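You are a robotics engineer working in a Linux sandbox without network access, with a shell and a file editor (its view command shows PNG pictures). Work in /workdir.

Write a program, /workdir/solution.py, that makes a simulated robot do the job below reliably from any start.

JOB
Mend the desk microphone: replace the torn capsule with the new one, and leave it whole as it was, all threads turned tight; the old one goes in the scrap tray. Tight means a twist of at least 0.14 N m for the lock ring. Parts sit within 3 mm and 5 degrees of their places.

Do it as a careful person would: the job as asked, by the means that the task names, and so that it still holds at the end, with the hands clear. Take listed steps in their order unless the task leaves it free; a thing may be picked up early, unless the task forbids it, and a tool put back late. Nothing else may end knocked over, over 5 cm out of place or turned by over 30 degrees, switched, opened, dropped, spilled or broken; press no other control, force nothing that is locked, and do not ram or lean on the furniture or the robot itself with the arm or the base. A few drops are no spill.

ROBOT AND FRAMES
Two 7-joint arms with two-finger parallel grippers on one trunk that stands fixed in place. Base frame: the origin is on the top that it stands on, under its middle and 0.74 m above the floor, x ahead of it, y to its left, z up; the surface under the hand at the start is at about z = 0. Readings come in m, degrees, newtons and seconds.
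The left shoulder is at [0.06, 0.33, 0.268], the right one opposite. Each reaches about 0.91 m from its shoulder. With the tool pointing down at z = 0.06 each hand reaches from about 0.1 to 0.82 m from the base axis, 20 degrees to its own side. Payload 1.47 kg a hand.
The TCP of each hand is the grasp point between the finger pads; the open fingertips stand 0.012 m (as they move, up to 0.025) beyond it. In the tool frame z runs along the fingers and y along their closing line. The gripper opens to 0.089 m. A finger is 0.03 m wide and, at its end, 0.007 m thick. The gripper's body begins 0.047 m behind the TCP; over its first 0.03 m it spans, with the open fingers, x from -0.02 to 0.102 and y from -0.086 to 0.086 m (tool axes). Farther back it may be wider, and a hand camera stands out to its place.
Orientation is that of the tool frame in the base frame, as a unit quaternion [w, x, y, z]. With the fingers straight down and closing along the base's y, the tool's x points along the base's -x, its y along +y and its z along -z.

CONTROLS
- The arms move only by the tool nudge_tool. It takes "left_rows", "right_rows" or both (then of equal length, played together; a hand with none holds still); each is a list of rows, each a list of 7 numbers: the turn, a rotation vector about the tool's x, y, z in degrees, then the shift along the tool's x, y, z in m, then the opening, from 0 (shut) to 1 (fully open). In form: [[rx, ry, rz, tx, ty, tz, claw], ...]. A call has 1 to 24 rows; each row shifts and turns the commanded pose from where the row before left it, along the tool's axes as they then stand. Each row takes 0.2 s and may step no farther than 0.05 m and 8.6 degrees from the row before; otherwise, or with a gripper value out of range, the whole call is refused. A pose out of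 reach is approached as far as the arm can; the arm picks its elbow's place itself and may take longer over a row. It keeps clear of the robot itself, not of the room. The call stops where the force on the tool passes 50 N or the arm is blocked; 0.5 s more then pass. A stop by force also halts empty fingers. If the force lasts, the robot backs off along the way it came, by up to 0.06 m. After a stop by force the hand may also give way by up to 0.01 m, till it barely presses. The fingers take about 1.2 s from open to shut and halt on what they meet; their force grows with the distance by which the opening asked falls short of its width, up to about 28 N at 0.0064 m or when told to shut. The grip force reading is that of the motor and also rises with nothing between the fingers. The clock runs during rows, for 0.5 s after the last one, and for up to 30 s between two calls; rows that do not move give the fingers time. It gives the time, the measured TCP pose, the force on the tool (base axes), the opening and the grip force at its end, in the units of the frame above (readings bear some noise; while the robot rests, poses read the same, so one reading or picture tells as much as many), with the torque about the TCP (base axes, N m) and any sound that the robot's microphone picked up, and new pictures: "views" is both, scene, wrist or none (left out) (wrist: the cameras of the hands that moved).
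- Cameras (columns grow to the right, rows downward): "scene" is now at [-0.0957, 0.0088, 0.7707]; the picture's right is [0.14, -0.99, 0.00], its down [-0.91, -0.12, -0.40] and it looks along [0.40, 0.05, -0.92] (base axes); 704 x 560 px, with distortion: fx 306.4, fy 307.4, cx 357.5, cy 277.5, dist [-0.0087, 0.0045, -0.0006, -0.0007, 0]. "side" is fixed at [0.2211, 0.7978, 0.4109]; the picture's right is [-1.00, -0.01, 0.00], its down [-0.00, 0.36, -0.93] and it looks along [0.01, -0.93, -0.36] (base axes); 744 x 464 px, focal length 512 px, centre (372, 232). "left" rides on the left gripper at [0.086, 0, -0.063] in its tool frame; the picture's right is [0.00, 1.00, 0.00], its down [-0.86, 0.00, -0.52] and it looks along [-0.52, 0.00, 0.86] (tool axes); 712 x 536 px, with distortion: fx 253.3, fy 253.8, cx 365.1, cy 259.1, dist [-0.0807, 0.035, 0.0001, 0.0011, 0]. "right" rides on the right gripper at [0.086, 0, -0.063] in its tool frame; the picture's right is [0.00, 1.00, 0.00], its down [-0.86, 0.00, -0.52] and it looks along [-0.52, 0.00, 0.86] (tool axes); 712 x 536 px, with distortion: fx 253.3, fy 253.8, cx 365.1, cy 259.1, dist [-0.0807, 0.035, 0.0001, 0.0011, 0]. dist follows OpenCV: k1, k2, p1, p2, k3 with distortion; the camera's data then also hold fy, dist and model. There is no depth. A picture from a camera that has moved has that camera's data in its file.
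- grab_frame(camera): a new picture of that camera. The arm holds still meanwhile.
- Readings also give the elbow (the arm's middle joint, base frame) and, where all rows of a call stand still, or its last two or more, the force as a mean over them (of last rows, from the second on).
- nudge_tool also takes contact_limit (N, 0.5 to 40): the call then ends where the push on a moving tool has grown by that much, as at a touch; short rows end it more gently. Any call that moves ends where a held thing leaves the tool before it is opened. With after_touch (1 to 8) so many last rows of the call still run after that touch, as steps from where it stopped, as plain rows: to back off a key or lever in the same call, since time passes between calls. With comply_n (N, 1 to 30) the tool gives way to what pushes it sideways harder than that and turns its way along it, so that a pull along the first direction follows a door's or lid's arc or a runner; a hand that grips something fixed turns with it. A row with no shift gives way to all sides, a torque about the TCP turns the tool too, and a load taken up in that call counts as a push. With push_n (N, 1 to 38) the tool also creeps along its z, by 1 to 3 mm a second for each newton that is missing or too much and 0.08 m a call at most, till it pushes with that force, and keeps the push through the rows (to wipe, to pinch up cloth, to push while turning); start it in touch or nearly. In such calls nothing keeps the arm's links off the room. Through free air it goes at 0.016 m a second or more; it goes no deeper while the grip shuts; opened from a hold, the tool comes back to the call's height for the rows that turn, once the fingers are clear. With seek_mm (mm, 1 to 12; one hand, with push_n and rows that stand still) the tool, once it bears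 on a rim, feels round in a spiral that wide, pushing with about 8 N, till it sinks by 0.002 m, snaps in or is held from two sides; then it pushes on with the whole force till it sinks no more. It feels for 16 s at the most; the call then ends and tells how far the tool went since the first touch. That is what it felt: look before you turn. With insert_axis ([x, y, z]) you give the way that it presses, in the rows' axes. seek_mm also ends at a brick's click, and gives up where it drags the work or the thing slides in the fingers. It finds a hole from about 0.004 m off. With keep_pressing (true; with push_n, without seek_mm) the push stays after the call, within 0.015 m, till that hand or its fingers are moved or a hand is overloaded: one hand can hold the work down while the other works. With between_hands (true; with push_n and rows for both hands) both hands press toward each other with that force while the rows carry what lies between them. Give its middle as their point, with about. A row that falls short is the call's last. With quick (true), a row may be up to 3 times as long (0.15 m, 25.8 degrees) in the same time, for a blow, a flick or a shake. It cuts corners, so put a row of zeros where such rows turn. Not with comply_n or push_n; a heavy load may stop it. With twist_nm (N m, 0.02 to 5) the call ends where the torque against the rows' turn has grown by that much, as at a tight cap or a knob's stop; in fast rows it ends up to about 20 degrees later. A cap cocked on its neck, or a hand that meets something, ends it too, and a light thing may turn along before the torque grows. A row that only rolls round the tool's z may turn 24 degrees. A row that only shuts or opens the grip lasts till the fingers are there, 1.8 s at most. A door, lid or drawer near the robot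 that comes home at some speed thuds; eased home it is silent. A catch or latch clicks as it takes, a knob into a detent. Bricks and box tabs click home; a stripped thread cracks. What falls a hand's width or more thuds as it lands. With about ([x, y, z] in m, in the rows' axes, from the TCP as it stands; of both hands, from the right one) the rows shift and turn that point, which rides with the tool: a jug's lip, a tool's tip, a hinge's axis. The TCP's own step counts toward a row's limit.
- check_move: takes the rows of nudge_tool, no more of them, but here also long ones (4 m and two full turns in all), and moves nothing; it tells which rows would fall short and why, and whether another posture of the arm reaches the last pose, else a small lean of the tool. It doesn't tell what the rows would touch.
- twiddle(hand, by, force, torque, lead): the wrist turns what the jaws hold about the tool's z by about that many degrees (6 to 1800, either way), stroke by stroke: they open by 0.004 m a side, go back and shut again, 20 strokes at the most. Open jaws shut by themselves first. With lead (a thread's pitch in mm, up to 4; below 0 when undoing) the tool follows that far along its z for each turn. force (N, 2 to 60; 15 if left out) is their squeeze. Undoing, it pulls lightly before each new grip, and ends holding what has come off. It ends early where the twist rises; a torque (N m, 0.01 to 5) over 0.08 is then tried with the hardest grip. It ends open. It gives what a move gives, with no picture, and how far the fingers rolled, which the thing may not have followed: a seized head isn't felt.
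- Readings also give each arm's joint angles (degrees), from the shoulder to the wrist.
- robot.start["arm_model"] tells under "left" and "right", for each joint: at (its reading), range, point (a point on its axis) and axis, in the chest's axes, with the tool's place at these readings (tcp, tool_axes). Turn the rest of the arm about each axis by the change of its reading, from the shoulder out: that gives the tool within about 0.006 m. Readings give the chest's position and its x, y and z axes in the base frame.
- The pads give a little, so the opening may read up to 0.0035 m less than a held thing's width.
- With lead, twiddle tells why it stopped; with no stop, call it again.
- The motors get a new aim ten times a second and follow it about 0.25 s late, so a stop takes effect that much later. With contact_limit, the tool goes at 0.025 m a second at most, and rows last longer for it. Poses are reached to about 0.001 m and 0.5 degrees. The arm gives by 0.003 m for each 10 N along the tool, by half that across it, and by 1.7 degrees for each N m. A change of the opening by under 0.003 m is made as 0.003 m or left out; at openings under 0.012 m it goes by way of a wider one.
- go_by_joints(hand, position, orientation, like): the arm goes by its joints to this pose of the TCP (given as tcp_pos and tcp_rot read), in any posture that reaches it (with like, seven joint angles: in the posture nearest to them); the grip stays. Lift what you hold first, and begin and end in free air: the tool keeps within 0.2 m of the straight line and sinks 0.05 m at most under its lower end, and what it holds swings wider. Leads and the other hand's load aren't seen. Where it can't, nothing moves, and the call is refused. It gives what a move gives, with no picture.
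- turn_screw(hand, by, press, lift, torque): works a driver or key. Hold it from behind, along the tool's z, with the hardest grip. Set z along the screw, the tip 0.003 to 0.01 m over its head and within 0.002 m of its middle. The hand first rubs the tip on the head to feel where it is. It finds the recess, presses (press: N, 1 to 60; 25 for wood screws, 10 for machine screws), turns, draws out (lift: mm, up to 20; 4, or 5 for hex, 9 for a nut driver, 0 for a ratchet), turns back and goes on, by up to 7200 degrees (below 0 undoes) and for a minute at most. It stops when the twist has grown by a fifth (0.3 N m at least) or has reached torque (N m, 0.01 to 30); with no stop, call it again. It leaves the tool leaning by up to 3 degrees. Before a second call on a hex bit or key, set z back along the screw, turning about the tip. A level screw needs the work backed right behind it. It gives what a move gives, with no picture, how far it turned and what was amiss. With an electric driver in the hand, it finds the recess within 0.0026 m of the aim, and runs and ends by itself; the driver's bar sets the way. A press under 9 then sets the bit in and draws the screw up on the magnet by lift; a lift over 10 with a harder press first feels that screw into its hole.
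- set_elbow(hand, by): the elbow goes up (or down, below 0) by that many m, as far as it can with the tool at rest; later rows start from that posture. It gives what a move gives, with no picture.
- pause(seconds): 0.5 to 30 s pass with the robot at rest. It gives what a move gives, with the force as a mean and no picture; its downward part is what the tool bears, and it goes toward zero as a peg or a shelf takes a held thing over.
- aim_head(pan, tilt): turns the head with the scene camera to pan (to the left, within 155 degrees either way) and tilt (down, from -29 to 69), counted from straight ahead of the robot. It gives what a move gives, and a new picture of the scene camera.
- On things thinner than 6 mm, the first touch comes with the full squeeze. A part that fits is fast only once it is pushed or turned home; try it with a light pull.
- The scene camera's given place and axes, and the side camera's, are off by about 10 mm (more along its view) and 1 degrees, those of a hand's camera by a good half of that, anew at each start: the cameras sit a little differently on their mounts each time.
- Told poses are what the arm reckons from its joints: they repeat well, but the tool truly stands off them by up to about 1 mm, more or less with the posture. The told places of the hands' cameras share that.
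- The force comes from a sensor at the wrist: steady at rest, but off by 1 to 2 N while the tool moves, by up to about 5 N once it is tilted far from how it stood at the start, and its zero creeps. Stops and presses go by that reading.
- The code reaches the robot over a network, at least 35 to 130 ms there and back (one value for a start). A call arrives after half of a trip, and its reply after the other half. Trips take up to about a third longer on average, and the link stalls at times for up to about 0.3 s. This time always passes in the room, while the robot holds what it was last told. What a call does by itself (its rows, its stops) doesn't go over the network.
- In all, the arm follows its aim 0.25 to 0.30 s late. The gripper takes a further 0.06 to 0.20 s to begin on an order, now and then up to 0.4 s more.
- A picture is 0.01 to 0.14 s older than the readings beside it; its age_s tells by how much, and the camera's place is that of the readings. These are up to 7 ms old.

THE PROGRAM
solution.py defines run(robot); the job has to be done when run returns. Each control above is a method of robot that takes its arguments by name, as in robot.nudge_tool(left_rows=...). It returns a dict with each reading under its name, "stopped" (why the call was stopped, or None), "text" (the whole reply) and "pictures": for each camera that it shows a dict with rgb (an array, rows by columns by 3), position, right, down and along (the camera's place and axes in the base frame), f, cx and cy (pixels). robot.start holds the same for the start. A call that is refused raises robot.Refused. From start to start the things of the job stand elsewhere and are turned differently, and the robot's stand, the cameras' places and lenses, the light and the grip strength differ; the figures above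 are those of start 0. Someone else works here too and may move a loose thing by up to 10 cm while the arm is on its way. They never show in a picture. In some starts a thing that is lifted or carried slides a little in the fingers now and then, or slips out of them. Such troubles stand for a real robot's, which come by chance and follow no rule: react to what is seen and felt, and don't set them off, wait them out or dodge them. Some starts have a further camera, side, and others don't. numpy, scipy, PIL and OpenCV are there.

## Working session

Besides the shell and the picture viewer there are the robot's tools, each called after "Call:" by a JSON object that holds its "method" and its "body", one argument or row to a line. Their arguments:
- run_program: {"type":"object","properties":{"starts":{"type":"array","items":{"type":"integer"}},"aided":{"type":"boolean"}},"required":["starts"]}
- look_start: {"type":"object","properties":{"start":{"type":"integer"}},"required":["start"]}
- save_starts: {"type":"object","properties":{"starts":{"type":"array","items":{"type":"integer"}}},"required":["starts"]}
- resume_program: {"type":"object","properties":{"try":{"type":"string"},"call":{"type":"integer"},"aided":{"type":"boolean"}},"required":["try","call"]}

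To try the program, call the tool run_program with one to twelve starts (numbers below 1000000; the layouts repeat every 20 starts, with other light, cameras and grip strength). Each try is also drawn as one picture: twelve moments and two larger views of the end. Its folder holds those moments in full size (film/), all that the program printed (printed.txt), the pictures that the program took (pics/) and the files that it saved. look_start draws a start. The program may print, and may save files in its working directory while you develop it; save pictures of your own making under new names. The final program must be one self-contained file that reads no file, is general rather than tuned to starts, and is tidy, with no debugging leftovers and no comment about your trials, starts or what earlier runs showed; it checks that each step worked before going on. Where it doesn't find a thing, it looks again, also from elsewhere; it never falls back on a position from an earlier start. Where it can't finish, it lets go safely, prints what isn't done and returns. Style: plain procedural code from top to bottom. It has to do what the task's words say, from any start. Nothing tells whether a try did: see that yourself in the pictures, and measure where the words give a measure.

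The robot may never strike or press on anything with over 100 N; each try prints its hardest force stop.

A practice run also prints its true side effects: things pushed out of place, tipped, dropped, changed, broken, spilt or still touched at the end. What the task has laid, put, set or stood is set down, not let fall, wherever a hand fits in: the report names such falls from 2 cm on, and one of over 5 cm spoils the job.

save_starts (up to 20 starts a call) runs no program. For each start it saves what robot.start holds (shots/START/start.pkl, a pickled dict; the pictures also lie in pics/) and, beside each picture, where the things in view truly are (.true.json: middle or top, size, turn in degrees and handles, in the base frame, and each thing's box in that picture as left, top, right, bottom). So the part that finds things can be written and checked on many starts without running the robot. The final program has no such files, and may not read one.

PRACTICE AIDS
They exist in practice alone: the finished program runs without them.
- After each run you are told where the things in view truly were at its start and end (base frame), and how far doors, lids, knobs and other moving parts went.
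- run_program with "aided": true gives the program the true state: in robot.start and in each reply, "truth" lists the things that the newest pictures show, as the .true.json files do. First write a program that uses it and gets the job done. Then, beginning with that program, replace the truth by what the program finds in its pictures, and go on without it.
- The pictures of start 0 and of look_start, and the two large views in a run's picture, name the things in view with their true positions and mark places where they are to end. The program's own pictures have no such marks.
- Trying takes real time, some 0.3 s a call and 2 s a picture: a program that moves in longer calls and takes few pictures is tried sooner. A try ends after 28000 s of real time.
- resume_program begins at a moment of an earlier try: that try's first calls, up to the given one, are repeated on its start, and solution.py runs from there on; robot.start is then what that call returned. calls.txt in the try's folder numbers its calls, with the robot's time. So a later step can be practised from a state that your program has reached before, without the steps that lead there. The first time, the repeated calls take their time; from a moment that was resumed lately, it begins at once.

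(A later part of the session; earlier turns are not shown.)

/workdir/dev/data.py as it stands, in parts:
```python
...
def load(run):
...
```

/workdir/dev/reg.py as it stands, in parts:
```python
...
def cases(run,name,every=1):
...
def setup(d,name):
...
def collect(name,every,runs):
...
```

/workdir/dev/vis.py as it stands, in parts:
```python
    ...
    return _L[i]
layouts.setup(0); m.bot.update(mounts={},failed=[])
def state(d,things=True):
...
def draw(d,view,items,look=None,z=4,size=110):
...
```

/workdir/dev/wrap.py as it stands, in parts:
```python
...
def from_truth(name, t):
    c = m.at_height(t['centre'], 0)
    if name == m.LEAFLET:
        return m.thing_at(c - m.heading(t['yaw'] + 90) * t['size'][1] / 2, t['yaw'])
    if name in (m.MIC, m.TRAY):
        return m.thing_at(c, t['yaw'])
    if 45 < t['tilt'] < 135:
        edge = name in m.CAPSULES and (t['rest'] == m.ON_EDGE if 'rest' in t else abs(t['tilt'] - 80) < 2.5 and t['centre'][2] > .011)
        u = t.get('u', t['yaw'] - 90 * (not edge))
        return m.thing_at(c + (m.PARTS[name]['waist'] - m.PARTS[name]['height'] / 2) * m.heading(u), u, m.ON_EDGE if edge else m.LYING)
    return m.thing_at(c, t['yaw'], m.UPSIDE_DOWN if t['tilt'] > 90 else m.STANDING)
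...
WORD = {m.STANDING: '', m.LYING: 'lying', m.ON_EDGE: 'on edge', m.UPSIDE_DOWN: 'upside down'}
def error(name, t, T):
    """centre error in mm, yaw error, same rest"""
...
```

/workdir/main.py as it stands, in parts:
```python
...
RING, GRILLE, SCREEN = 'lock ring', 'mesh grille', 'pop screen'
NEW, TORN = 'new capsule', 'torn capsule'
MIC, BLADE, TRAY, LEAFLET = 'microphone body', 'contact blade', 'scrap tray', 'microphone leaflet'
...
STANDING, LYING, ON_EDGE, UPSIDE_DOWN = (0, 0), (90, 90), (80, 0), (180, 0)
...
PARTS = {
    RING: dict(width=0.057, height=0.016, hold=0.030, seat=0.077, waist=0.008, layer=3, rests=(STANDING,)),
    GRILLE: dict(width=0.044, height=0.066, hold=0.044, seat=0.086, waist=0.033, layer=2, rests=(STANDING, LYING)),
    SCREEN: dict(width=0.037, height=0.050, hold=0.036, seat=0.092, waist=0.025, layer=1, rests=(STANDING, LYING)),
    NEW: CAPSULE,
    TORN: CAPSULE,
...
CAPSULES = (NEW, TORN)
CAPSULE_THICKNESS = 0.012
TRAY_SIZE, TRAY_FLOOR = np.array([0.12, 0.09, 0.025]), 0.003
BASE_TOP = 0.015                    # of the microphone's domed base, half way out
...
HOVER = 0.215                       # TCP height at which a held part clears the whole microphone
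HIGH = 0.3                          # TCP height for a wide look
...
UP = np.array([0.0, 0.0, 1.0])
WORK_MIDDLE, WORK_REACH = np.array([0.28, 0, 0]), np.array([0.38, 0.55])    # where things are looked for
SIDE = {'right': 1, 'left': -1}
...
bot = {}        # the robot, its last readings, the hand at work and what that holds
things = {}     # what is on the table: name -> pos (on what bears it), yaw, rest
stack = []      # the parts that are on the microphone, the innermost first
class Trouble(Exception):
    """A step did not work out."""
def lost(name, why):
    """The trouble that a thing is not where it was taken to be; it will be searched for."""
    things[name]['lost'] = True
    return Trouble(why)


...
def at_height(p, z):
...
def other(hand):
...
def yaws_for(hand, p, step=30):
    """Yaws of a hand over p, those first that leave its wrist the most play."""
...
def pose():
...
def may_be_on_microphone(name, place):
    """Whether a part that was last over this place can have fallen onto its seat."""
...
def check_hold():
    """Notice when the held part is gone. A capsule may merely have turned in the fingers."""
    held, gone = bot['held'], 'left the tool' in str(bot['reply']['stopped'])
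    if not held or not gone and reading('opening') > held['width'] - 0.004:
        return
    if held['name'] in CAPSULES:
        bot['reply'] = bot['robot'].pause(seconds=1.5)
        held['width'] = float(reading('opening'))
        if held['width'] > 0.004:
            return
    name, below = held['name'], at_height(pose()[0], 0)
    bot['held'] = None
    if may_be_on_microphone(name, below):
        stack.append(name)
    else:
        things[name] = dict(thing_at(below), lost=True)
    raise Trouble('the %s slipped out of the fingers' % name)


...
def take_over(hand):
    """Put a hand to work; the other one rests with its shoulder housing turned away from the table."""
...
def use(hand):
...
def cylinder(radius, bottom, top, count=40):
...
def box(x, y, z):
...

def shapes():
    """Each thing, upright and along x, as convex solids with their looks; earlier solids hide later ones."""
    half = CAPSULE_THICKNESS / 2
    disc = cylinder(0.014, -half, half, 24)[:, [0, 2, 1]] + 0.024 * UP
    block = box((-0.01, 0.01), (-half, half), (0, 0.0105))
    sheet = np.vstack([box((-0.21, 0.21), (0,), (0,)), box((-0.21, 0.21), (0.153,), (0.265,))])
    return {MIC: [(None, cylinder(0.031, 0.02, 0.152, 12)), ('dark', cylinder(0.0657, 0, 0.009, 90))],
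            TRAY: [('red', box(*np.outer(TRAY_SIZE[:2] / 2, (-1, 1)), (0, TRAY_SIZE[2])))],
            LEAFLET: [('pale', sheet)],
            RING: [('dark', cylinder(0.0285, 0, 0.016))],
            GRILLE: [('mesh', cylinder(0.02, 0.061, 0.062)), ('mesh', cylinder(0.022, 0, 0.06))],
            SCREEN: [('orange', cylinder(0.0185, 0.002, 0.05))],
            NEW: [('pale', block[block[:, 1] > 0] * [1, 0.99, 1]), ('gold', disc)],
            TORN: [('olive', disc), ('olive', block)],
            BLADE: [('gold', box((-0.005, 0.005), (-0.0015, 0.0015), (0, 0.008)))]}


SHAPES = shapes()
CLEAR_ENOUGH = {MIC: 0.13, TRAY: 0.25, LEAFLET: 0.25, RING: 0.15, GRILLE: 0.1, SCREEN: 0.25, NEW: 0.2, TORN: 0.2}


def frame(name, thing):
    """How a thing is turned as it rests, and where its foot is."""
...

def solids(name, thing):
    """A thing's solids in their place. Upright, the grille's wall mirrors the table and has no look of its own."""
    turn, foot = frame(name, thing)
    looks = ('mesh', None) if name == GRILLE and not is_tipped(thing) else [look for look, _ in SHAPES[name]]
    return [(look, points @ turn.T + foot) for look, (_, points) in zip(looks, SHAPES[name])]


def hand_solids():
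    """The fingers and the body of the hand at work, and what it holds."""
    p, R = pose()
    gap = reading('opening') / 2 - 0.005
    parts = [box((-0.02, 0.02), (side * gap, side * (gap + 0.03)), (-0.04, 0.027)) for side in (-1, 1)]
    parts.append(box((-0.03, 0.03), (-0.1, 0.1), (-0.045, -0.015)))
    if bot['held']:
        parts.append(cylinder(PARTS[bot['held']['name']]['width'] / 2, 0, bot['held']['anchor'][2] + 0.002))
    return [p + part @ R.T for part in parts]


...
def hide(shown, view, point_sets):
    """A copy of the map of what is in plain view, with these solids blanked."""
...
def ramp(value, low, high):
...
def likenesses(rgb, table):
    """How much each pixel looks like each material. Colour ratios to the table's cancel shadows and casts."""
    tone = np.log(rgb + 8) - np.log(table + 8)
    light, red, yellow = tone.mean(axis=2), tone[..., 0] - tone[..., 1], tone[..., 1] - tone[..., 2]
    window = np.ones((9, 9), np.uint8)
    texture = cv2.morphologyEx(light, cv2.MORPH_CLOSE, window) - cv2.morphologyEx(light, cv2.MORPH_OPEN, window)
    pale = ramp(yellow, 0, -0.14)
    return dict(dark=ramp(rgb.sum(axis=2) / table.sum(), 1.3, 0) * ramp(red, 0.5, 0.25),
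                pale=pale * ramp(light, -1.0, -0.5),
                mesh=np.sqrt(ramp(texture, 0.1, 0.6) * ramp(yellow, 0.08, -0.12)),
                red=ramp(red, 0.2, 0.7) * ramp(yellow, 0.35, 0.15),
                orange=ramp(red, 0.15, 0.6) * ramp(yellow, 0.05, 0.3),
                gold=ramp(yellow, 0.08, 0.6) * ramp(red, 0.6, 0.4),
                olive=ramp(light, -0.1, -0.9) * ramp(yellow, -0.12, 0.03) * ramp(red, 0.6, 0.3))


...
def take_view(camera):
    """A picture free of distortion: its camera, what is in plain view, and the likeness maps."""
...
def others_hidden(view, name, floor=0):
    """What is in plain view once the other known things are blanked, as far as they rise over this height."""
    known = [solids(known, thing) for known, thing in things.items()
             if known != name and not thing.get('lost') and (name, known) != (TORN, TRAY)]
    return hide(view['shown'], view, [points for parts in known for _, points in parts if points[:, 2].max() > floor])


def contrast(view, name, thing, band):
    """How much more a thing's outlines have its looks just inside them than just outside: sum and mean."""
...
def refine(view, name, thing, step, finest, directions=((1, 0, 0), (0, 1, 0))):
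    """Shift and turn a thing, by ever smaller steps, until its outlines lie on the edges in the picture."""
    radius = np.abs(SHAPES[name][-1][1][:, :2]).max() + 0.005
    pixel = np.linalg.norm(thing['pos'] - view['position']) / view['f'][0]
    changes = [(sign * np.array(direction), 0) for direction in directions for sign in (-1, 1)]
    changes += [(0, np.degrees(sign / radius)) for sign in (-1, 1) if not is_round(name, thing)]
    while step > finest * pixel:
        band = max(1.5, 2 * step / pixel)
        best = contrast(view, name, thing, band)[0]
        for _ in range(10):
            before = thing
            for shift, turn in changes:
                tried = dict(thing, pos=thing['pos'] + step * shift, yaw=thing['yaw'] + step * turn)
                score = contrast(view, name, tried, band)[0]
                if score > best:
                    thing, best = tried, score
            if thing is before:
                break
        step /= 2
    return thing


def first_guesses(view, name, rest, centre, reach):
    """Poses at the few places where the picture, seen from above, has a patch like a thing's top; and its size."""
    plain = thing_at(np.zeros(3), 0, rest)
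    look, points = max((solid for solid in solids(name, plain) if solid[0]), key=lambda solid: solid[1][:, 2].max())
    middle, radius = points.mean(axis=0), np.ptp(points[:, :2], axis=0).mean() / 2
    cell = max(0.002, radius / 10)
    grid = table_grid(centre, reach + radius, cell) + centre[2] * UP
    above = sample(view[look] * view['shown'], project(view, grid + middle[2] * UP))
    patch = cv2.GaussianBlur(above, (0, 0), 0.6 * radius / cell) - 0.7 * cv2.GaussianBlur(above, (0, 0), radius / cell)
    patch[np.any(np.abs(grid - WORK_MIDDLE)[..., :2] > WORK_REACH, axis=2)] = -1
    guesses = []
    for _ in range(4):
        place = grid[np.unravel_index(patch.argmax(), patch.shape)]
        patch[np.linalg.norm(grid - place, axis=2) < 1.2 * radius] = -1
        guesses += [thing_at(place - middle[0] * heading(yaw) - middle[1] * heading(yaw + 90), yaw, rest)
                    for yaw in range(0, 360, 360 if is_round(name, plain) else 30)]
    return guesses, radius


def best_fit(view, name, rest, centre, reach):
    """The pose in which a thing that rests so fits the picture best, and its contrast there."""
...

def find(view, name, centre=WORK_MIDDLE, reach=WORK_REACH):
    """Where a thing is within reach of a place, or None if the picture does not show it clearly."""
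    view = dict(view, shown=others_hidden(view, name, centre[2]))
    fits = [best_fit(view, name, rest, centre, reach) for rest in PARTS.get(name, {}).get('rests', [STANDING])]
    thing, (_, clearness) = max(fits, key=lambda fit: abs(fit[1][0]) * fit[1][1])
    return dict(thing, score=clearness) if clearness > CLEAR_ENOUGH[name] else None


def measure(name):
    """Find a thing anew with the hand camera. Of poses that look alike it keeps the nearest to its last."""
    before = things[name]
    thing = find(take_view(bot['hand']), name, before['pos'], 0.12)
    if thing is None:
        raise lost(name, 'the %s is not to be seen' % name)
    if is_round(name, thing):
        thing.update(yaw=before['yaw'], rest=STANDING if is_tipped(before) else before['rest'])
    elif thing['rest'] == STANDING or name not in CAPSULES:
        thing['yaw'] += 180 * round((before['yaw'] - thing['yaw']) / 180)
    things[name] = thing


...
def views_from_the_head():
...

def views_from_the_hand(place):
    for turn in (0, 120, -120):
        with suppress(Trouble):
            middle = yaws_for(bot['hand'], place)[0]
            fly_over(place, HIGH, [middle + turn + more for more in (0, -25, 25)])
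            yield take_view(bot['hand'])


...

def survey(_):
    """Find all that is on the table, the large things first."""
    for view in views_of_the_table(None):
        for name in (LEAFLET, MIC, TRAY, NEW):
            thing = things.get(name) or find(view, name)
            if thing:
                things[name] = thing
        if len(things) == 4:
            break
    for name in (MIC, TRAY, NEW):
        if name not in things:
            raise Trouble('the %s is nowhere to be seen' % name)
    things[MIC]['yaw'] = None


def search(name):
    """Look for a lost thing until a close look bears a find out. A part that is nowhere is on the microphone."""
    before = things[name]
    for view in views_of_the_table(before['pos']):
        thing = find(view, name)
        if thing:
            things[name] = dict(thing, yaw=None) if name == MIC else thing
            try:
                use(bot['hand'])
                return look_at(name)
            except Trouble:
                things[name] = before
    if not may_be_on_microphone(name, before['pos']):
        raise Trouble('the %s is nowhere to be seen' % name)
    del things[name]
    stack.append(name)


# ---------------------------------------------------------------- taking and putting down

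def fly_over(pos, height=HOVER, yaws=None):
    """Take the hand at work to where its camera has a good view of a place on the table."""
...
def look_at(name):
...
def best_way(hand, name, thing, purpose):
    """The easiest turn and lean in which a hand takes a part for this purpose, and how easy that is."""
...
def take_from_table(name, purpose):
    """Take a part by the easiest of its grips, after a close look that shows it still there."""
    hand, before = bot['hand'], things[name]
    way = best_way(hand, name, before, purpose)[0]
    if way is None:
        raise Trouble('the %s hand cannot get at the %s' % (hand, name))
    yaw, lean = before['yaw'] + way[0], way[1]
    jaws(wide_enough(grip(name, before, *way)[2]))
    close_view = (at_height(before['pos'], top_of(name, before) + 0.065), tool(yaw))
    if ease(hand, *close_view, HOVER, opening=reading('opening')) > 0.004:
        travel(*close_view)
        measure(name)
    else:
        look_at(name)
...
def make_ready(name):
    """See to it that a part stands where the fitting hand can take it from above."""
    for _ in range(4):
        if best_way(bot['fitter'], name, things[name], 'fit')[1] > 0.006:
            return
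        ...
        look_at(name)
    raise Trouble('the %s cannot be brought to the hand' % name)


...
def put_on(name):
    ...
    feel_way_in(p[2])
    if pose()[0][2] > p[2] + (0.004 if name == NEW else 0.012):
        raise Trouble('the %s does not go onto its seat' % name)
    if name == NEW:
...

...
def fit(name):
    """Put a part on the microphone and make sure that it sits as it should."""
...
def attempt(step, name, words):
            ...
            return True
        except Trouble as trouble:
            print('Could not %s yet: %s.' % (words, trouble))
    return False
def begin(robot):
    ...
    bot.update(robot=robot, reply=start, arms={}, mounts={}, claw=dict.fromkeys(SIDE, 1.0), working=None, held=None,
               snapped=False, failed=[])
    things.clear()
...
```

View /workdir/my/a.png

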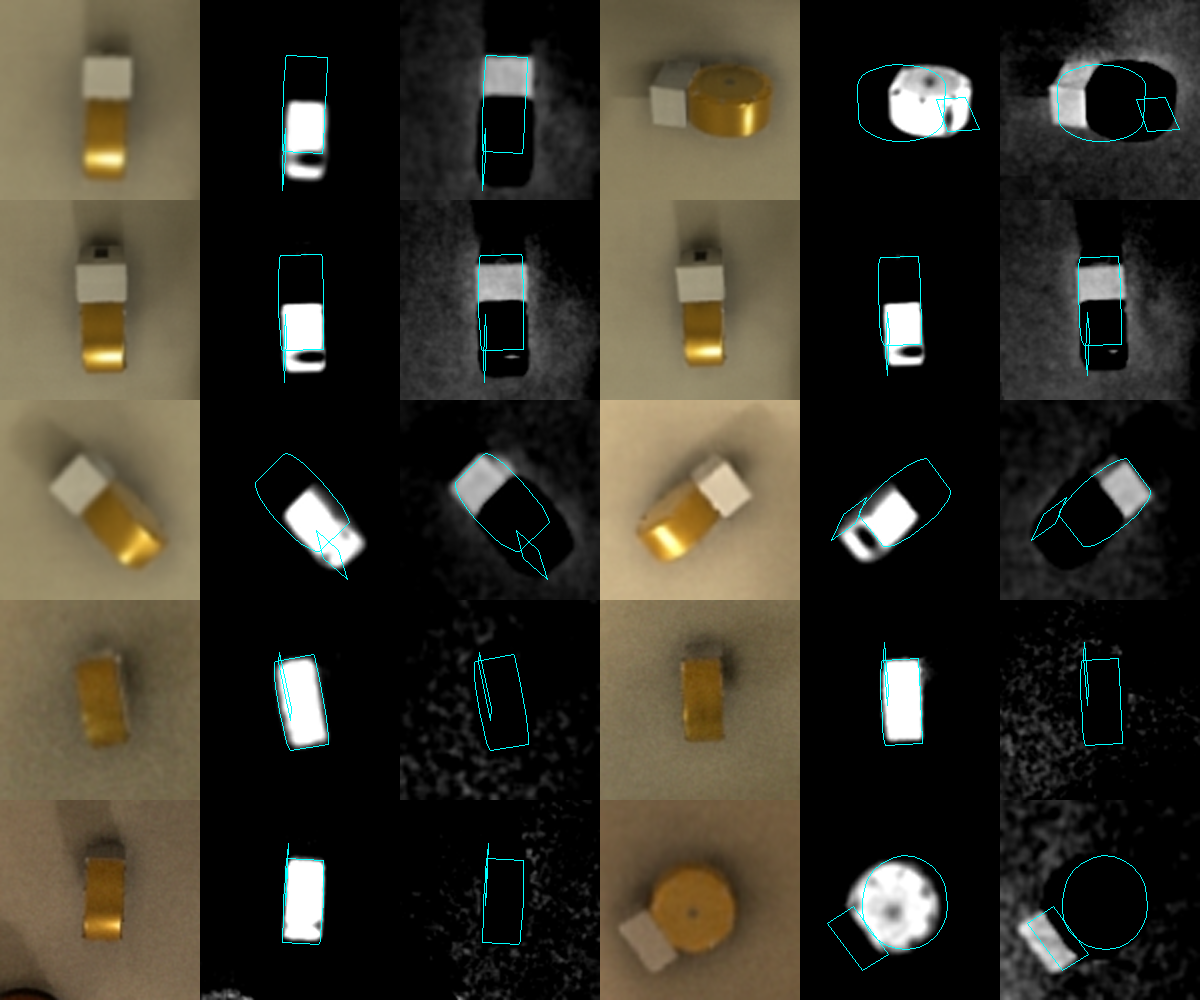

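```bash
cd /workdir && python3 - <<'EOF'
s=open('main.py').read()
a=s.index('def shapes():'); b=s.index('SHAPES = shapes()')
s=s[:a]+'''def shapes():
    """Each thing, upright and along x, as convex solids with their looks; earlier solids hide later ones.
    Some parts show other sides when they rest otherwise."""
    half = CAPSULE_THICKNESS / 2
    disc = cylinder(0.014, -half, half, 24)[:, [0, 2, 1]] + 0.024 * UP
    block = box((-0.01, 0.01), (-half, half), (0, 0.0105))
    sheet = np.vstack([box((-0.21, 0.21), (0,), (0,)), box((-0.21, 0.21), (0.153,), (0.265,))])
    return {MIC: [(None, cylinder(0.031, 0.02, 0.152, 12)), ('dark', cylinder(0.0657, 0, 0.009, 90))],
            TRAY: [('red', box(*np.outer(TRAY_SIZE[:2] / 2, (-1, 1)), (0, TRAY_SIZE[2])))],
            LEAFLET: [('pale', sheet)],
            RING: [('dark', cylinder(0.0285, 0, 0.016))],
            GRILLE: [('mesh', cylinder(0.02, 0.061, 0.062)), (None, cylinder(0.023, 0, 0.06))],
            (GRILLE, LYING): [('mesh', cylinder(0.022, 0.003, 0.063))],
            SCREEN: [('orange', cylinder(0.0185, 0.002, 0.05))],
            NEW: [('gold', disc), (None, block)],
            (NEW, LYING): [('pale', block[block[:, 1] > 0]), ('gold', disc)],
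            (NEW, ON_EDGE): [('pale', block[block[:, 0] < 0]), ('gold', disc)],
            TORN: [('olive', disc), ('olive', block)],
            BLADE: [('gold', box((-0.005, 0.005), (-0.0015, 0.0015), (0, 0.008)))]}


'''+s[b:]
a=s.index('def solids(name, thing):'); b=s.index('def hand_solids():')
s=s[:a]+'''def solids(name, thing):
    turn, foot = frame(name, thing)
    return [(look, points @ turn.T + foot) for look, points in SHAPES.get((name, thing['rest']), SHAPES[name])]


'''+s[b:]
s=s.replace("radius = np.abs(SHAPES[name][-1][1][:, :2]).max() + 0.005","radius = max(np.abs(points[:, :2]).max() for _, points in SHAPES[name]) + 0.005")
open('main.py','w').write(s)
s=open('dev/wrap.py').read()
s=s.replace("u = t.get('u', t['yaw'] - 90 * (not edge))","u = t.get('u', t['yaw'] - 90 * (not edge) + 180 * edge)")
open('dev/wrap.py','w').write(s)
EOF
for n in NEW GRILLE; do python3 dev/reg.py $n 1 036 037 > /tmp/$n.txt; done; python3 /tmp/ev.py NEW GRILLE | head -40
```

```text
NEW 1 151 [0.48 0.85 0.9  0.91 0.92 0.92 0.93 0.95 1.   1.03 1.04 1.05]
NEW 2 151 [0.39 0.87 0.92 1.   1.01 1.03 1.04 1.08 1.09 1.17 1.25 1.26]
036t58 212 z0.10 t  0 c0.019 0  85.8 0.66 e 1.6 y -0 |  35.2 0.18 e14.3 y-77 | 104.0 0.59 e10.0 y  1
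036t62 054 z0.21 t 92 c0.007 1  37.0 0.45 e 9.8 y-49 |  74.3 0.59 e 4.1 y -1 |  45.5 0.38 e 3.4 y-16
036t65 075 z0.10 t 80 c0.013 2  47.1 0.32 e10.7 y  8 |  83.8 0.41 e 2.1 y -2 |  85.7 0.42 e 1.5 y  3
036t65 113 z0.09 t 80 c0.013 2  51.0 0.32 e12.4 y 27 |  81.7 0.38 e 1.6 y-22 |  78.4 0.37 e 1.4 y  7
036t67 244 z0.10 t  0 c0.019 0  73.4 0.60 e 1.6 y -5 |  33.2 0.18 e15.5 y 41 |  90.1 0.54 e10.7 y -2
037t77 185 z0.10 t  0 c0.019 0  77.1 0.62 e 2.6 y -3 |  34.1 0.18 e13.7 y 82 |  92.5 0.55 e11.3 y -2
037t78 183 z0.10 t  0 c0.019 0  69.5 0.61 e 0.8 y -4 |  33.9 0.19 e15.8 y 70 |  86.0 0.55 e11.0 y -2
037t79 192 z0.10 t  0 c0.019 0  70.4 0.59 e 1.5 y -3 |  34.6 0.19 e13.5 y-79 |  89.5 0.54 e 9.7 y -2
037t99 186 z0.10 t  0 c0.019 0  68.3 0.46 e 0.8 y -0 |  67.8 0.35 e12.9 y  2 | 114.5 0.57 e 7.9 y -1
037t99 202 z0.10 t  0 c0.019 0  84.1 0.63 e 0.1 y -1 |  36.2 0.18 e12.2 y 41 | 101.4 0.56 e10.6 y -1
GRILLE 1 23 [0.68 0.77 1.06 1.13 1.18 1.24 1.29 1.47 1.48 1.48 1.64 1.79]
GRILLE 2 23 [0.46 0.82 0.91 1.43 1.56 1.64 1.7  1.79 2.09 2.19 2.48 2.5 ]
036t67 296 z0.11 t 92 c0.023 1  24.9 0.11 e31.3 y  0 |  30.8 0.09 e25.4 y 72
036t67 303 z0.30 t 92 c0.023 1  13.1 0.12 e12.0 y  0 |  13.2 0.08 e19.9 y 88
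036t67 309 z0.30 t 92 c0.023 1  10.9 0.09 e11.1 y  0 |  21.0 0.12 e 5.2 y 21
037t99 248 z0.13 t  0 c0.033 0  58.0 0.29 e 2.0 y  0 |  80.2 0.27 e 4.4 y-58
```

```bash
cd /workdir && python3 - <<'EOF'
s=open('main.py').read()
s=s.replace("NEW: [('gold', disc), (None, block)],","NEW: [('gold', disc), ('pale', block)],")
s=s.replace("(GRILLE, LYING): [('mesh', cylinder(0.022, 0.003, 0.063))],","(GRILLE, LYING): [('wires', cylinder(0.022, 0.003, 0.063))],")
s=s.replace("""    pale = ramp(yellow, 0, -0.14)
""","""    mesh = np.sqrt(ramp(texture, 0.1, 0.6) * ramp(yellow, 0.08, -0.12))
""")
s=s.replace("pale=pale * ramp(light, -1.0, -0.5),","pale=ramp(yellow, 0, -0.14) * ramp(light, -1.0, -0.5),")
s=s.replace("""                mesh=np.sqrt(ramp(texture, 0.1, 0.6) * ramp(yellow, 0.08, -0.12)),
""","""                mesh=mesh, wires=cv2.morphologyEx(mesh, cv2.MORPH_CLOSE, window, iterations=3),
""")
open('main.py','w').write(s)
EOF
for n in NEW GRILLE; do python3 dev/reg.py $n 1 036 037 > /tmp/$n.txt; done; python3 /tmp/ev.py NEW GRILLE | head -30;  grep 't 92' /tmp/GRILLE.txt
```

```text
NEW 1 151 [0.57 0.68 0.7  0.73 0.75 0.75 0.75 0.75 0.77 0.77 0.77 0.79]
NEW 2 151 [0.43 0.58 0.62 0.65 0.66 0.68 0.68 0.69 0.69 0.7  0.71 0.73]
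036t57 043 z0.22 t  0 c0.019 0  54.2 0.57 e 0.1 y -3 |  27.7 0.22 e12.1 y 63 |  58.4 0.52 e 8.5 y -2
036t57 171 z0.10 t  0 c0.019 0  84.8 0.55 e 1.1 y -1 |  36.1 0.20 e14.4 y-75 |  90.1 0.54 e10.6 y -1
036t57 221 z0.10 t  0 c0.019 0  87.0 0.56 e 0.7 y  0 |  34.8 0.19 e14.0 y-74 |  91.9 0.55 e10.8 y  1
036t58 059 z0.22 t  0 c0.019 0  43.8 0.40 e 2.7 y -2 |  30.0 0.23 e 8.9 y 73 |  50.4 0.42 e 7.2 y -0
036t58 212 z0.10 t  0 c0.019 0  82.5 0.50 e 2.6 y -0 |  35.2 0.18 e15.3 y 88 | 103.9 0.59 e10.0 y  1
036t59 081 z0.22 t  0 c0.019 0  41.9 0.41 e 1.3 y  8 |  31.5 0.25 e 8.1 y-55 |  51.6 0.44 e 7.2 y  3
036t59 217 z0.10 t  0 c0.019 0  79.0 0.51 e 1.9 y -1 |  34.5 0.18 e13.3 y-72 |  91.3 0.54 e 9.9 y  0
036t60 060 z0.21 t  0 c0.019 0  43.7 0.41 e 1.8 y -3 |  31.6 0.25 e 7.5 y 47 |  49.9 0.43 e 7.1 y -0
036t61 067 z0.22 t  0 c0.019 0  54.3 0.59 e 1.7 y  4 |  27.7 0.22 e 9.2 y 80 |  60.2 0.53 e 7.6 y  2
036t61 162 z0.30 t  0 c0.019 0  32.1 0.42 e 2.1 y-10 |  20.8 0.22 e 5.5 y-65 |  32.4 0.36 e 6.6 y -7
036t61 198 z0.10 t  0 c0.019 0  68.4 0.56 e 1.2 y -0 |  27.4 0.22 e15.3 y-45 |  67.3 0.63 e 9.1 y  1
036t61 255 z0.21 t  0 c0.019 0  41.7 0.40 e 1.5 y -8 |  27.5 0.22 e 7.9 y-90 |  46.9 0.41 e 7.7 y -5
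036t62 054 z0.21 t 92 c0.007 1  36.1 0.34 e 9.9 y-49 |  74.3 0.59 e 4.2 y -1 |  46.5 0.40 e 1.1 y  4
036t62 090 z0.21 t  0 c0.019 0  44.5 0.42 e 3.0 y -3 |  32.3 0.26 e10.0 y 75 |  52.0 0.46 e 7.5 y -6
036t63 066 z0.21 t  0 c0.019 0  48.6 0.46 e 0.4 y  3 |  38.5 0.31 e 2.8 y-73 |  52.6 0.45 e 6.7 y  4
036t63 189 z0.10 t  0 c0.019 0  89.4 0.59 e 0.8 y -0 |  35.1 0.19 e17.0 y 70 |  94.1 0.57 e10.1 y -0
036t63 202 z0.21 t  0 c0.019 0  44.3 0.43 e 0.7 y  4 |  36.7 0.30 e 2.7 y-81 |  51.5 0.48 e 6.7 y  3
036t63 205 z0.21 t  0 c0.019 0  43.2 0.42 e 0.6 y  3 |  37.2 0.30 e 3.9 y-66 |  51.5 0.48 e 6.5 y  2
036t63 220 z0.22 t  0 c0.019 0  43.3 0.43 e 0.5 y  3 |  27.8 0.23 e 3.8 y 82 |  50.2 0.43 e 8.3 y  2
036t63 223 z0.10 t  0 c0.019 0  85.6 0.57 e 0.6 y -0 |  35.7 0.19 e10.3 y 82 |  95.5 0.57 e10.2 y -1
036t64 103 z0.21 t  0 c0.019 0  46.4 0.45 e 3.2 y -3 |  36.6 0.31 e 4.3 y-84 |  47.8 0.42 e 5.3 y -3
036t65 075 z0.10 t 80 c0.013 2  47.2 0.24 e 8.4 y-16 |  84.1 0.41 e 2.1 y -2 |  85.9 0.42 e 1.5 y  3
036t65 113 z0.09 t 80 c0.013 2  50.7 0.24 e12.5 y 27 |  81.4 0.38 e 1.6 y-22 |  78.4 0.37 e 1.4 y  7
036t66 081 z0.21 t  0 c0.019 0  48.6 0.47 e 2.3 y  6 |  28.9 0.23 e 7.5 y-89 |  53.7 0.45 e 5.9 y  2
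036t67 121 z0.21 t  0 c0.019 0  39.0 0.36 e 2.0 y -6 |  31.8 0.25 e 3.8 y 76 |  42.4 0.35 e 5.0 y -2
036t67 244 z0.10 t  0 c0.019 0  72.5 0.48 e 1.6 y -5 |  33.3 0.18 e15.5 y 41 |  90.4 0.54 e10.7 y -2
036t68 067 z0.22 t  0 c0.019 0  43.9 0.41 e 1.9 y  2 |  42.0 0.34 e 3.3 y-69 |  50.0 0.42 e 4.8 y -0
037119 061 z0.21 t  0 c0.019 0  42.1 0.42 e 0.4 y  5 |  29.4 0.25 e 3.4 y 68 |  51.0 0.46 e 8.2 y  2
036t57 120 z0.30 t 92  18.6 0.19 e14.0 y  0 |  29.4 0.20 e 1.9 y  3
036t57 123 z0.21 t 92  21.3 0.16 e15.6 y  0 |  37.4 0.19 e 1.1 y  3
036t57 138 z0.30 t 92  14.0 0.14 e21.4 y  0 |  31.4 0.20 e 1.3 y  6
036t67 296 z0.11 t 92  25.5 0.11 e32.3 y  0 |  77.1 0.25 e 4.6 y -0
036t67 303 z0.30 t 92  13.0 0.14 e131.0 y  0 |  28.2 0.17 e 5.4 y  5
036t67 306 z0.30 t 92  14.1 0.14 e15.0 y  0 |  23.8 0.15 e 2.8 y -4
036t67 309 z0.30 t 92  10.8 0.09 e11.0 y  0 |  21.1 0.12 e10.8 y 11
```

```bash
cd /workdir && sed -i "s/NEW: \[('gold', disc), ('pale', block)\],/NEW: [('gold', disc), (None, block)],/" main.py && cat > /tmp/gv2.py <<'EOF'
import sys; sys.path.insert(0,'/workdir/dev'); from reg import *
ims=[]; name=m.NEW
for run,f in (('036_start58','212'),('037_start99','186'),('037_start78','183'),('036_start57','043')):
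    d=[d for d in data.load('runs/'+run) if f'/{f}_' in d['file']][0]
    view=setup(d,name); v=dict(view,shown=m.others_hidden(view,name,0)); s=90 if f!='043' else 50
    for rest in (m.STANDING,m.ON_EDGE):
        t,sc=m.best_fit(v,name,rest,m.things[name]['pos'],.12); print(sc)
        ims+=[draw(d,v,[(name,t)],l,200/s,s) for l in (None,'gold','pale')]
sheet(ims,6)
EOF
python3 /tmp/gv2.py
```

```text
(np.float64(85.52881651708321), np.float64(0.6561299566202554))
(np.float64(103.87843959784048), np.float64(0.5875842882595711))
(np.float64(73.02774089323817), np.float64(0.489924749451158))
(np.float64(114.39086704603656), np.float64(0.5678759330480581))
(np.float64(69.21214092323005), np.float64(0.6053703491583))
(np.float64(86.00923653368282), np.float64(0.5461092787469725))
(np.float64(54.17614418035004), np.float64(0.6948698320658765))
(np.float64(58.313934436964786), np.float64(0.517409556305884))
```

View /workdir/my/a.png

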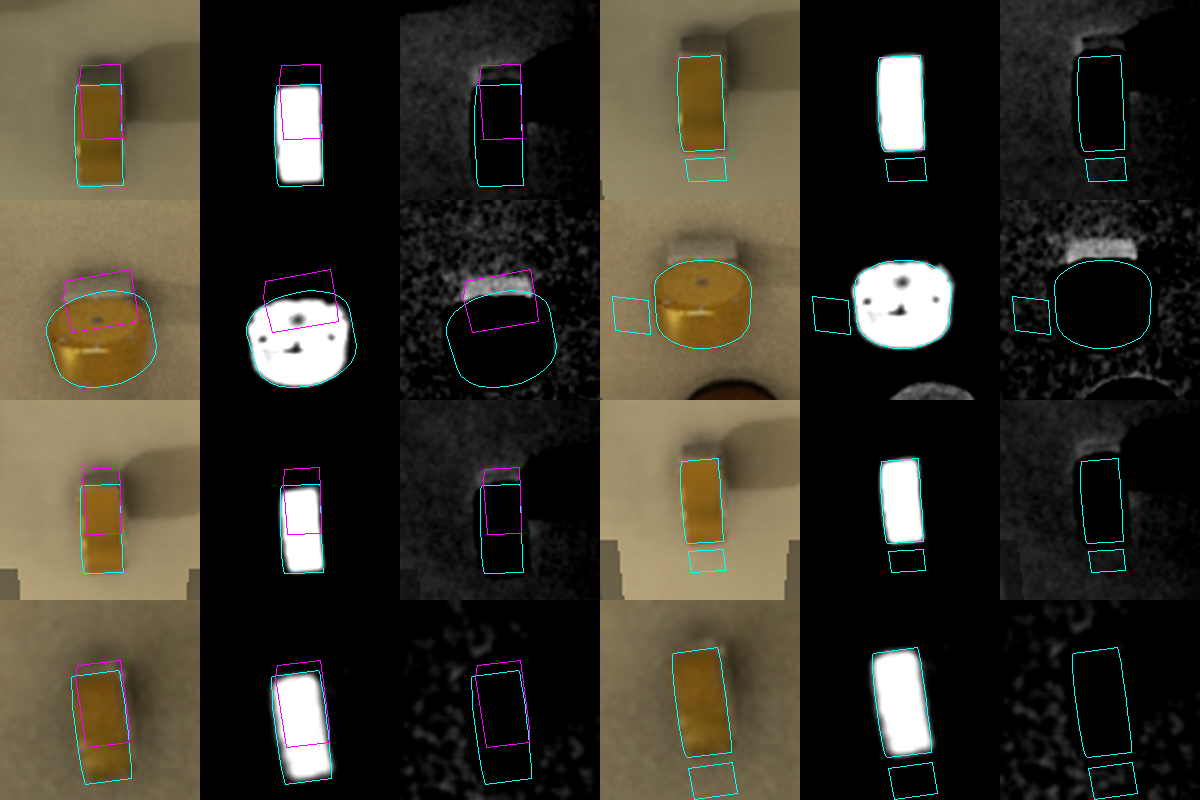

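```bash
cd /workdir && cat > /tmp/fs.py <<'EOF'
import sys; sys.path.insert(0,'/workdir/dev'); import reg; from reg import *
name=m.NEW
def build(r,half,bh):
    disc=m.cylinder(r,-half,half,24)[:,[0,2,1]]+.024*m.UP; block=m.box((-.01,.01),(-.006,.006),(0,bh))
    m.SHAPES[name]=[('gold',disc),(None,block)]; m.SHAPES[name,m.LYING]=[('pale',block[block[:,1]>0]),('gold',disc)]; m.SHAPES[name,m.ON_EDGE]=[('pale',block[block[:,0]<0]),('gold',disc)]
V=[(r,h,bh) for r,h,bh in ((.014,.006,.0105),(.0135,.006,.0105),(.0135,.0055,.0105),(.013,.0055,.0105),(.013,.005,.0105),(.0135,.005,.0105),(.0135,.0055,.012))]
def one(a):
    run,name,every=a; L=[]
    for d in cases(run,name,every):
        if d['reply'][d['cam']+'_tcp_pos'][2]>.15: continue
        view=setup(d,name); T=d['T'][name]; v=dict(view,shown=m.others_hidden(view,name,0)); rest=wrap.from_truth(name,T)['rest']; row=[]
        for p in V:
            build(*p); t=m.refine(v,name,wrap.from_truth(name,T),.002,.05); row.append((*m.contrast(v,name,t,2.),np.linalg.norm(wrap.error(name,t,T)[0])))
        L.append((rest,row))
    return L
reg.one=one
R=collect(name,1,['036','037'])
for rest in (m.STANDING,m.LYING,m.ON_EDGE):
    A=np.array([r for k,r in R if k==rest]); print(rest,len(A)); print(np.c_[V,A.mean(0)])
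EOF
python3 /tmp/fs.py
```

```text
(0, 0) 21
[[ 0.014   0.006   0.0105 80.4237  0.6616  1.2553]
 [ 0.0135  0.006   0.0105 88.2222  0.7407  1.2427]
 [ 0.0135  0.0055  0.0105 91.0977  0.7822  1.2131]
 [ 0.013   0.0055  0.0105 90.4852  0.797   1.1993]
 [ 0.013   0.005   0.0105 81.3416  0.7329  1.1933]
 [ 0.0135  0.005   0.0105 83.7713  0.7352  1.1968]
 [ 0.0135  0.0055  0.012  91.0977  0.7822  1.2131]]
(90, 90) 34
[[  0.014    0.006    0.0105  90.2038   0.4596   2.4577]
 [  0.0135   0.006    0.0105  97.7752   0.5056   2.5337]
 [  0.0135   0.0055   0.0105 101.3942   0.5253   2.5464]
 [  0.013    0.0055   0.0105 101.2448   0.5302   2.5921]
 [  0.013    0.005    0.0105 102.1617   0.5367   2.6617]
 [  0.0135   0.005    0.0105 104.428    0.5424   2.5852]
 [  0.0135   0.0055   0.012   97.3187   0.504    3.0724]]
(80, 0) 6
[[  0.014    0.006    0.0105  82.7193   0.4522   0.7296]
 [  0.0135   0.006    0.0105  90.9552   0.501    0.6991]
 [  0.0135   0.0055   0.0105  96.3542   0.5352   0.6014]
 [  0.013    0.0055   0.0105 101.197    0.5699   0.5617]
 [  0.013    0.005    0.0105  90.8527   0.5173   0.5778]
 [  0.0135   0.005    0.0105  90.1781   0.5048   0.4863]
 [  0.0135   0.0055   0.012   98.2216   0.5397   1.244 ]]
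```

```bash
cd /workdir && python3 - <<'EOF'
s=open('main.py').read()
s=s.replace("""    half = CAPSULE_THICKNESS / 2
    disc = cylinder(0.014, -half, half, 24)[:, [0, 2, 1]] + 0.024 * UP
    block = box((-0.01, 0.01), (-half, half), (0, 0.0105))
""","""    disc = cylinder(0.0133, -0.0055, 0.0055, 24)[:, [0, 2, 1]] + 0.024 * UP
    block = box((-0.01, 0.01), (-0.006, 0.006), (0, 0.0105))
""")
open('main.py','w').write(s)
EOF
for n in NEW TORN; do python3 dev/reg.py $n 1 036 037 > /tmp/$n.txt; done; python3 /tmp/ev.py NEW TORN GRILLE| head -30
```

```text
NEW 1 151 [0.05 0.08 0.15 0.2  0.46 1.3  1.3  1.31 1.33 1.34 1.35 1.36]
NEW 2 151 [0.01 0.02 0.06 0.07 0.36 1.36 1.38 1.5  1.52 1.56 1.66 1.71]
036t61 221 z0.21 t 92 c0.007 1  33.7 0.39 e 2.1 y-89 |  17.3 0.15 e112.0 y 34 |  35.1 0.26 e 3.2 y -8
036t62 054 z0.21 t 92 c0.007 1  34.9 0.45 e 9.1 y-47 |  77.2 0.61 e 4.1 y  0 |  45.0 0.40 e 2.9 y-16
036t63 044 z0.21 t 92 c0.007 1  33.9 0.44 e 8.8 y 50 |  29.5 0.33 e136.6 y 31 |  48.9 0.42 e 2.6 y -0
036t63 048 z0.09 t 92 c0.007 1  44.8 0.33 e 6.0 y 66 |  21.6 0.07 e118.2 y 37 |  62.6 0.33 e 4.5 y 83
036t67 091 z0.22 t 92 c0.007 1  33.0 0.36 e 5.6 y 78 |  13.5 0.14 e92.6 y 48 |  42.3 0.31 e 3.1 y -6
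037t74 029 z0.21 t 92 c0.007 1  37.3 0.47 e 6.8 y 50 |  11.4 0.07 e129.1 y-19 |  38.7 0.33 e 1.2 y  6
TORN 1 40 [0.45 0.74 0.88 1.08 1.11 1.26 1.35 1.36 1.39 1.47 1.48 1.49]
TORN 2 40 [0.3  0.58 0.75 1.19 1.24 1.45 1.6  1.62 1.67 1.82 1.82 1.83]
036t58 189 z0.21 t 92 c0.007 1  46.8 0.32 e140.6 y 20 |  34.6 0.26 e 7.8 y 78 |  51.8 0.38 e147.5 y 21
036t58 207 z0.22 t 92 c0.011 1  49.8 0.46 e 8.6 y 64 |  47.1 0.36 e 3.9 y  5 |  41.5 0.33 e62.3 y 17
036t58 208 z0.22 t 92 c0.011 1  43.9 0.41 e 9.0 y 68 |  45.3 0.35 e 3.5 y  8 |  39.2 0.34 e56.1 y 18
036t59 214 z0.22 t  0 c0.023 0  56.9 0.59 e 2.2 y-12 |  32.6 0.26 e 6.0 y  7 |  43.2 0.40 e57.0 y 19
037119 181 z0.22 t  0 c0.023 0  52.8 0.58 e 3.1 y-10 |  35.5 0.30 e60.5 y 15 |  44.5 0.43 e53.2 y 19
037119 182 z0.22 t  0 c0.023 0  52.7 0.57 e 3.0 y-11 |  34.0 0.28 e61.1 y 13 |  45.6 0.44 e53.5 y 18
037t71 219 z0.22 t  0 c0.023 0  57.8 0.60 e 1.9 y-10 |  31.8 0.26 e 3.7 y  7 |  42.6 0.40 e 3.5 y -0
037t79 188 z0.21 t  0 c0.023 0  55.1 0.59 e 3.0 y-11 |  32.4 0.26 e63.8 y 13 |  43.5 0.42 e11.2 y-10
GRILLE 1 23 [0.47 0.57 0.78 0.79 0.84 0.88 0.9  0.91 1.11 1.16 1.34 1.36]
GRILLE 2 23 [0.39 0.52 0.84 0.93 0.98 1.04 1.06 1.14 1.44 1.52 1.68 1.91]
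036t59 362 z0.13 t  0 c0.033 0  54.1 0.29 e 2.8 y  0 |  87.2 0.31 e 5.2 y-58
036t67 296 z0.11 t 92 c0.023 1  25.5 0.11 e32.3 y  0 |  77.1 0.25 e 4.6 y -0
036t67 303 z0.30 t 92 c0.023 1  13.0 0.14 e131.0 y  0 |  28.2 0.17 e 5.4 y  5
036t67 309 z0.30 t 92 c0.023 1  10.8 0.09 e11.0 y  0 |  21.1 0.12 e10.8 y 11
037119 230 z0.13 t  0 c0.033 0  71.7 0.41 e 1.2 y  0 |  99.9 0.38 e 4.8 y-60
037t71 269 z0.13 t  0 c0.033 0  66.9 0.36 e 2.4 y  0 |  85.9 0.31 e 2.7 y-35
037t74 174 z0.22 t  0 c0.033 0  21.3 0.29 e 2.4 y  0 |  31.2 0.22 e10.9 y 55
037t74 175 z0.22 t  0 c0.033 0  20.0 0.27 e 2.0 y  0 |  31.0 0.22 e10.0 y 55
037t74 228 z0.13 t  0 c0.033 0  65.2 0.34 e 1.5 y  0 |  83.1 0.29 e 4.7 y-43
037t77 236 z0.13 t  0 c0.033 0  52.6 0.28 e 3.7 y  0 |  69.6 0.25 e 6.0 y-90
```

```bash
cd /workdir && python3 - <<'EOF'
s=open('main.py').read()
def rep(a,b):
    global s
    assert s.count(a)==1,(s.count(a),a)
    s=s.replace(a,b)
rep("""key=lambda solid: solid[1][:, 2].max())""","""key=lambda solid: np.ptp(solid[1], axis=0).sum())""")
rep('''has a patch like a thing's top; and its size."""''','''has a patch like a thing; and its size."""''')
rep("""             if known != name and not thing.get('lost') and (name, known) != (TORN, TRAY)]""",
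"""             if known != name and not thing.get('lost') and (known, floor) != (TRAY, TRAY_FLOOR)]""")
rep('''"""What is in plain view once the other known things are blanked, as far as they rise over this height."""''',
'''"""What is in plain view once the other known things are blanked, as far as they rise over this floor."""''')
a=s.index('def find(view, name'); b=s.index('def measure(name):')
s=s[:a]+'''def floors(name, centre, reach):
    """Where near a place a thing may rest: on the table; a capsule also on the microphone's base or in the tray."""
    raised = [at_height(things[bearer]['pos'], height) for bearer, height in ((MIC, BASE_TOP), (TRAY, TRAY_FLOOR))
              if name in CAPSULES and name in things]
    return [(at_height(centre, 0), reach)] + [(pos, 0.058) for pos in raised if (abs(pos - centre)[:2] < reach).all()]


def find(view, name, centre=WORK_MIDDLE, reach=WORK_REACH):
    """Where a thing is within reach of a place, or None if the picture does not show it clearly."""
    fits = []
    for floor, room in floors(name, centre, reach):
        plain = dict(view, shown=others_hidden(view, name, floor[2]))
        for rest in PARTS.get(name, {}).get('rests', [STANDING]):
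            thing, (total, clearness) = best_fit(plain, name, rest, floor, room)
            if clearness > CLEAR_ENOUGH[name] and (floor[2] == 0 or np.linalg.norm(thing['pos'] - floor) < room):
                fits.append((total * clearness ** 2, dict(thing, score=clearness)))
            if name == GRILLE and clearness > CLEAR_GRILLE_TOP:
                break
    return max(fits, key=lambda fit: fit[0])[1] if fits else None


'''+s[b:]
rep("""NEW: 0.2, TORN: 0.2}
""","""NEW: 0.2, TORN: 0.2}
CLEAR_GRILLE_TOP = 0.22             # only a standing grille shows its lattice top so clearly
""")
rep("""    things[name]['lost'] = True
    return Trouble(why)""","""    things[name]['lost'] = True
    bot['missed'].append((name, things[name]['pos']))
    return Trouble(why)""")
rep("""    bot['held'] = None
    if may_be_on_microphone(name, below):""","""    bot['held'] = None
    bot['fallen'].add(name)
    if may_be_on_microphone(name, below):""")
rep("snapped=False, failed=[])","snapped=False, failed=[], missed=[], fallen=set())")
a=s.index('def views_from_the_hand(place):'); b=s.index('def survey(_):')
s=s[:a]+'''def views_from_the_hand(place, height=HIGH):
    for turn in (0, 120, -120):
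        with suppress(Trouble):
            middle = yaws_for(bot['hand'], place)[0]
            fly_over(place, height, [middle + turn + more for more in (0, -25, 25)])
            yield take_view(bot['hand'])


def views_of_the_table():
    """Ever more views of the whole table: from the head, then from both hands."""
    yield from views_from_the_head()
    for hand in (other(bot['hand']), bot['hand']):
        take_over(hand)
        yield from views_from_the_hand(np.array([0.25, 0.1 * SIDE[hand], 0]))


'''+s[b:]
rep("views_of_the_table(None)","views_of_the_table()")
a=s.index('def search(name):'); b=s.index('# ---------------------------------------------------------------- taking and putting down')
s=s[:a]+'''def finds(name, last):
    """What looks like a thing, ever farther from its last place; but not where it was missed twice."""
    missed = [pos for who, pos in bot['missed'] if who == name]
    empty = [pos + cylinder(0.03, 0, 0.03) for pos in missed
             if sum(np.linalg.norm(pos - again) < 0.02 for again in missed) > 1]
    for views, centre, reach in ((views_from_the_hand(last, HOVER), last, 0.15),
                                 (views_from_the_hand(last), last, 0.3),
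                                 (views_of_the_table(), WORK_MIDDLE, WORK_REACH)):
        for view in views:
            yield find(dict(view, shown=hide(view['shown'], view, empty)), name, centre, reach)


def search(name):
    """Look for a lost thing until a close look bears a find out. A part that is nowhere is on the microphone."""
    before = things[name]
    for thing in filter(None, finds(name, before['pos'])):
        things[name] = dict(thing, yaw=None) if name == MIC else thing
        try:
            use(bot['hand'])
            return look_at(name)
        except Trouble:
            things[name] = before
    if not may_be_on_microphone(name, before['pos']):
        raise Trouble('the %s is nowhere to be seen' % name)
    del things[name]
    stack.append(name)


'''+s[b:]
rep("""    for _ in range(4):
        if best_way(bot['fitter']""","""    for _ in range(5):
        if best_way(bot['fitter']""")
rep("raise Trouble('the %s cannot be brought to the hand' % name)","raise lost(name, 'the %s cannot be brought to the hand' % name)")
rep("raise Trouble('the %s hand cannot get at the %s' % (hand, name))","raise lost(name, 'the %s hand cannot get at the %s' % (hand, name))")
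rep("""    if pose()[0][2] > p[2] + (0.004 if name == NEW else 0.012):
""","""    if name in (SCREEN, GRILLE) and name in bot['fallen'] and pose()[0][2] > p[2] + 0.035:
        bot['held']['rest'] = UPSIDE_DOWN
        raise Trouble('the %s is upside down' % name)
    if pose()[0][2] > p[2] + (0.004 if name == NEW else 0.012):
""")
rep("""        except Trouble as trouble:
            print('Could not""","""        except (Trouble, bot['robot'].Refused) as trouble:
            print('Could not""")
open('main.py','w').write(s)
s=open('dev/wrap.py').read()
s=s.replace("snapped=False, failed=[])","snapped=False, failed=[], missed=[], fallen=set())")
open('dev/wrap.py','w').write(s)
s=open('dev/vis.py').read()
s=s.replace("m.bot.update(mounts={},failed=[])","m.bot.update(mounts={},failed=[],missed=[],fallen=set())")
open('dev/vis.py','w').write(s)
EOF
cat > dev/reg2.py <<'EOF'
"""Offline regression of the whole find() on saved hand pictures: prints only the misses. usage: reg2.py RUN..."""
import sys,glob; sys.path.insert(0,'/workdir/dev'); import reg; from reg import *
def one(a):
    run=a[0]; L=[]
    for name in m.PARTS:
        for d in cases(run,name,1):
            view=setup(d,name); T=d['T'][name]; t=m.find(view,name,m.things[name]['pos'],.12); z=d['reply'][d['cam']+'_tcp_pos'][2]
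            head='%s %s %-11s z%.2f t%3.0f c%.3f'%(run[5:8]+'_'+run.split('start')[1],d['file'].split('/')[-1][:3],name,z,T['tilt'],T['centre'][2])
            if t is None: L.append((1,head+' unseen')); continue
            e,dy,same=wrap.error(name,t,T); e=np.linalg.norm(e)
            L.append((not same or e>6 or abs(dy)>13,head+' %s z%.3f e%.0f y%.0f s%.2f'%(wrap.WORD[t['rest']],t['pos'][2],e,dy,t['score'])))
    return L
reg.one=one
R=collect(None,1,sys.argv[1:]); print('\n'.join(l for b,l in R if b)); print(sum(b for b,_ in R),'of',len(R))
EOF
time python3 dev/reg2.py 036 037
```

```text
036_62 153 lock ring   z0.21 t 20 c0.017 unseen
036_62 170 lock ring   z0.22 t 20 c0.017 unseen
036_62 184 lock ring   z0.21 t 20 c0.017 unseen
036_62 186 lock ring   z0.18 t 20 c0.017 unseen
036_63 318 lock ring   z0.30 t158 c0.018 unseen
036_63 323 lock ring   z0.21 t158 c0.018 unseen
036_63 327 lock ring   z0.21 t158 c0.018 unseen
036_63 334 lock ring   z0.21 t158 c0.018 unseen
036_63 338 lock ring   z0.21 t158 c0.018 unseen
036_67 309 mesh grille z0.30 t 92 c0.023 lying z0.000 e10 y10 s0.12
10 of 311
real	1m22.578s
user	2m39.759s
sys	0m1.742s
```

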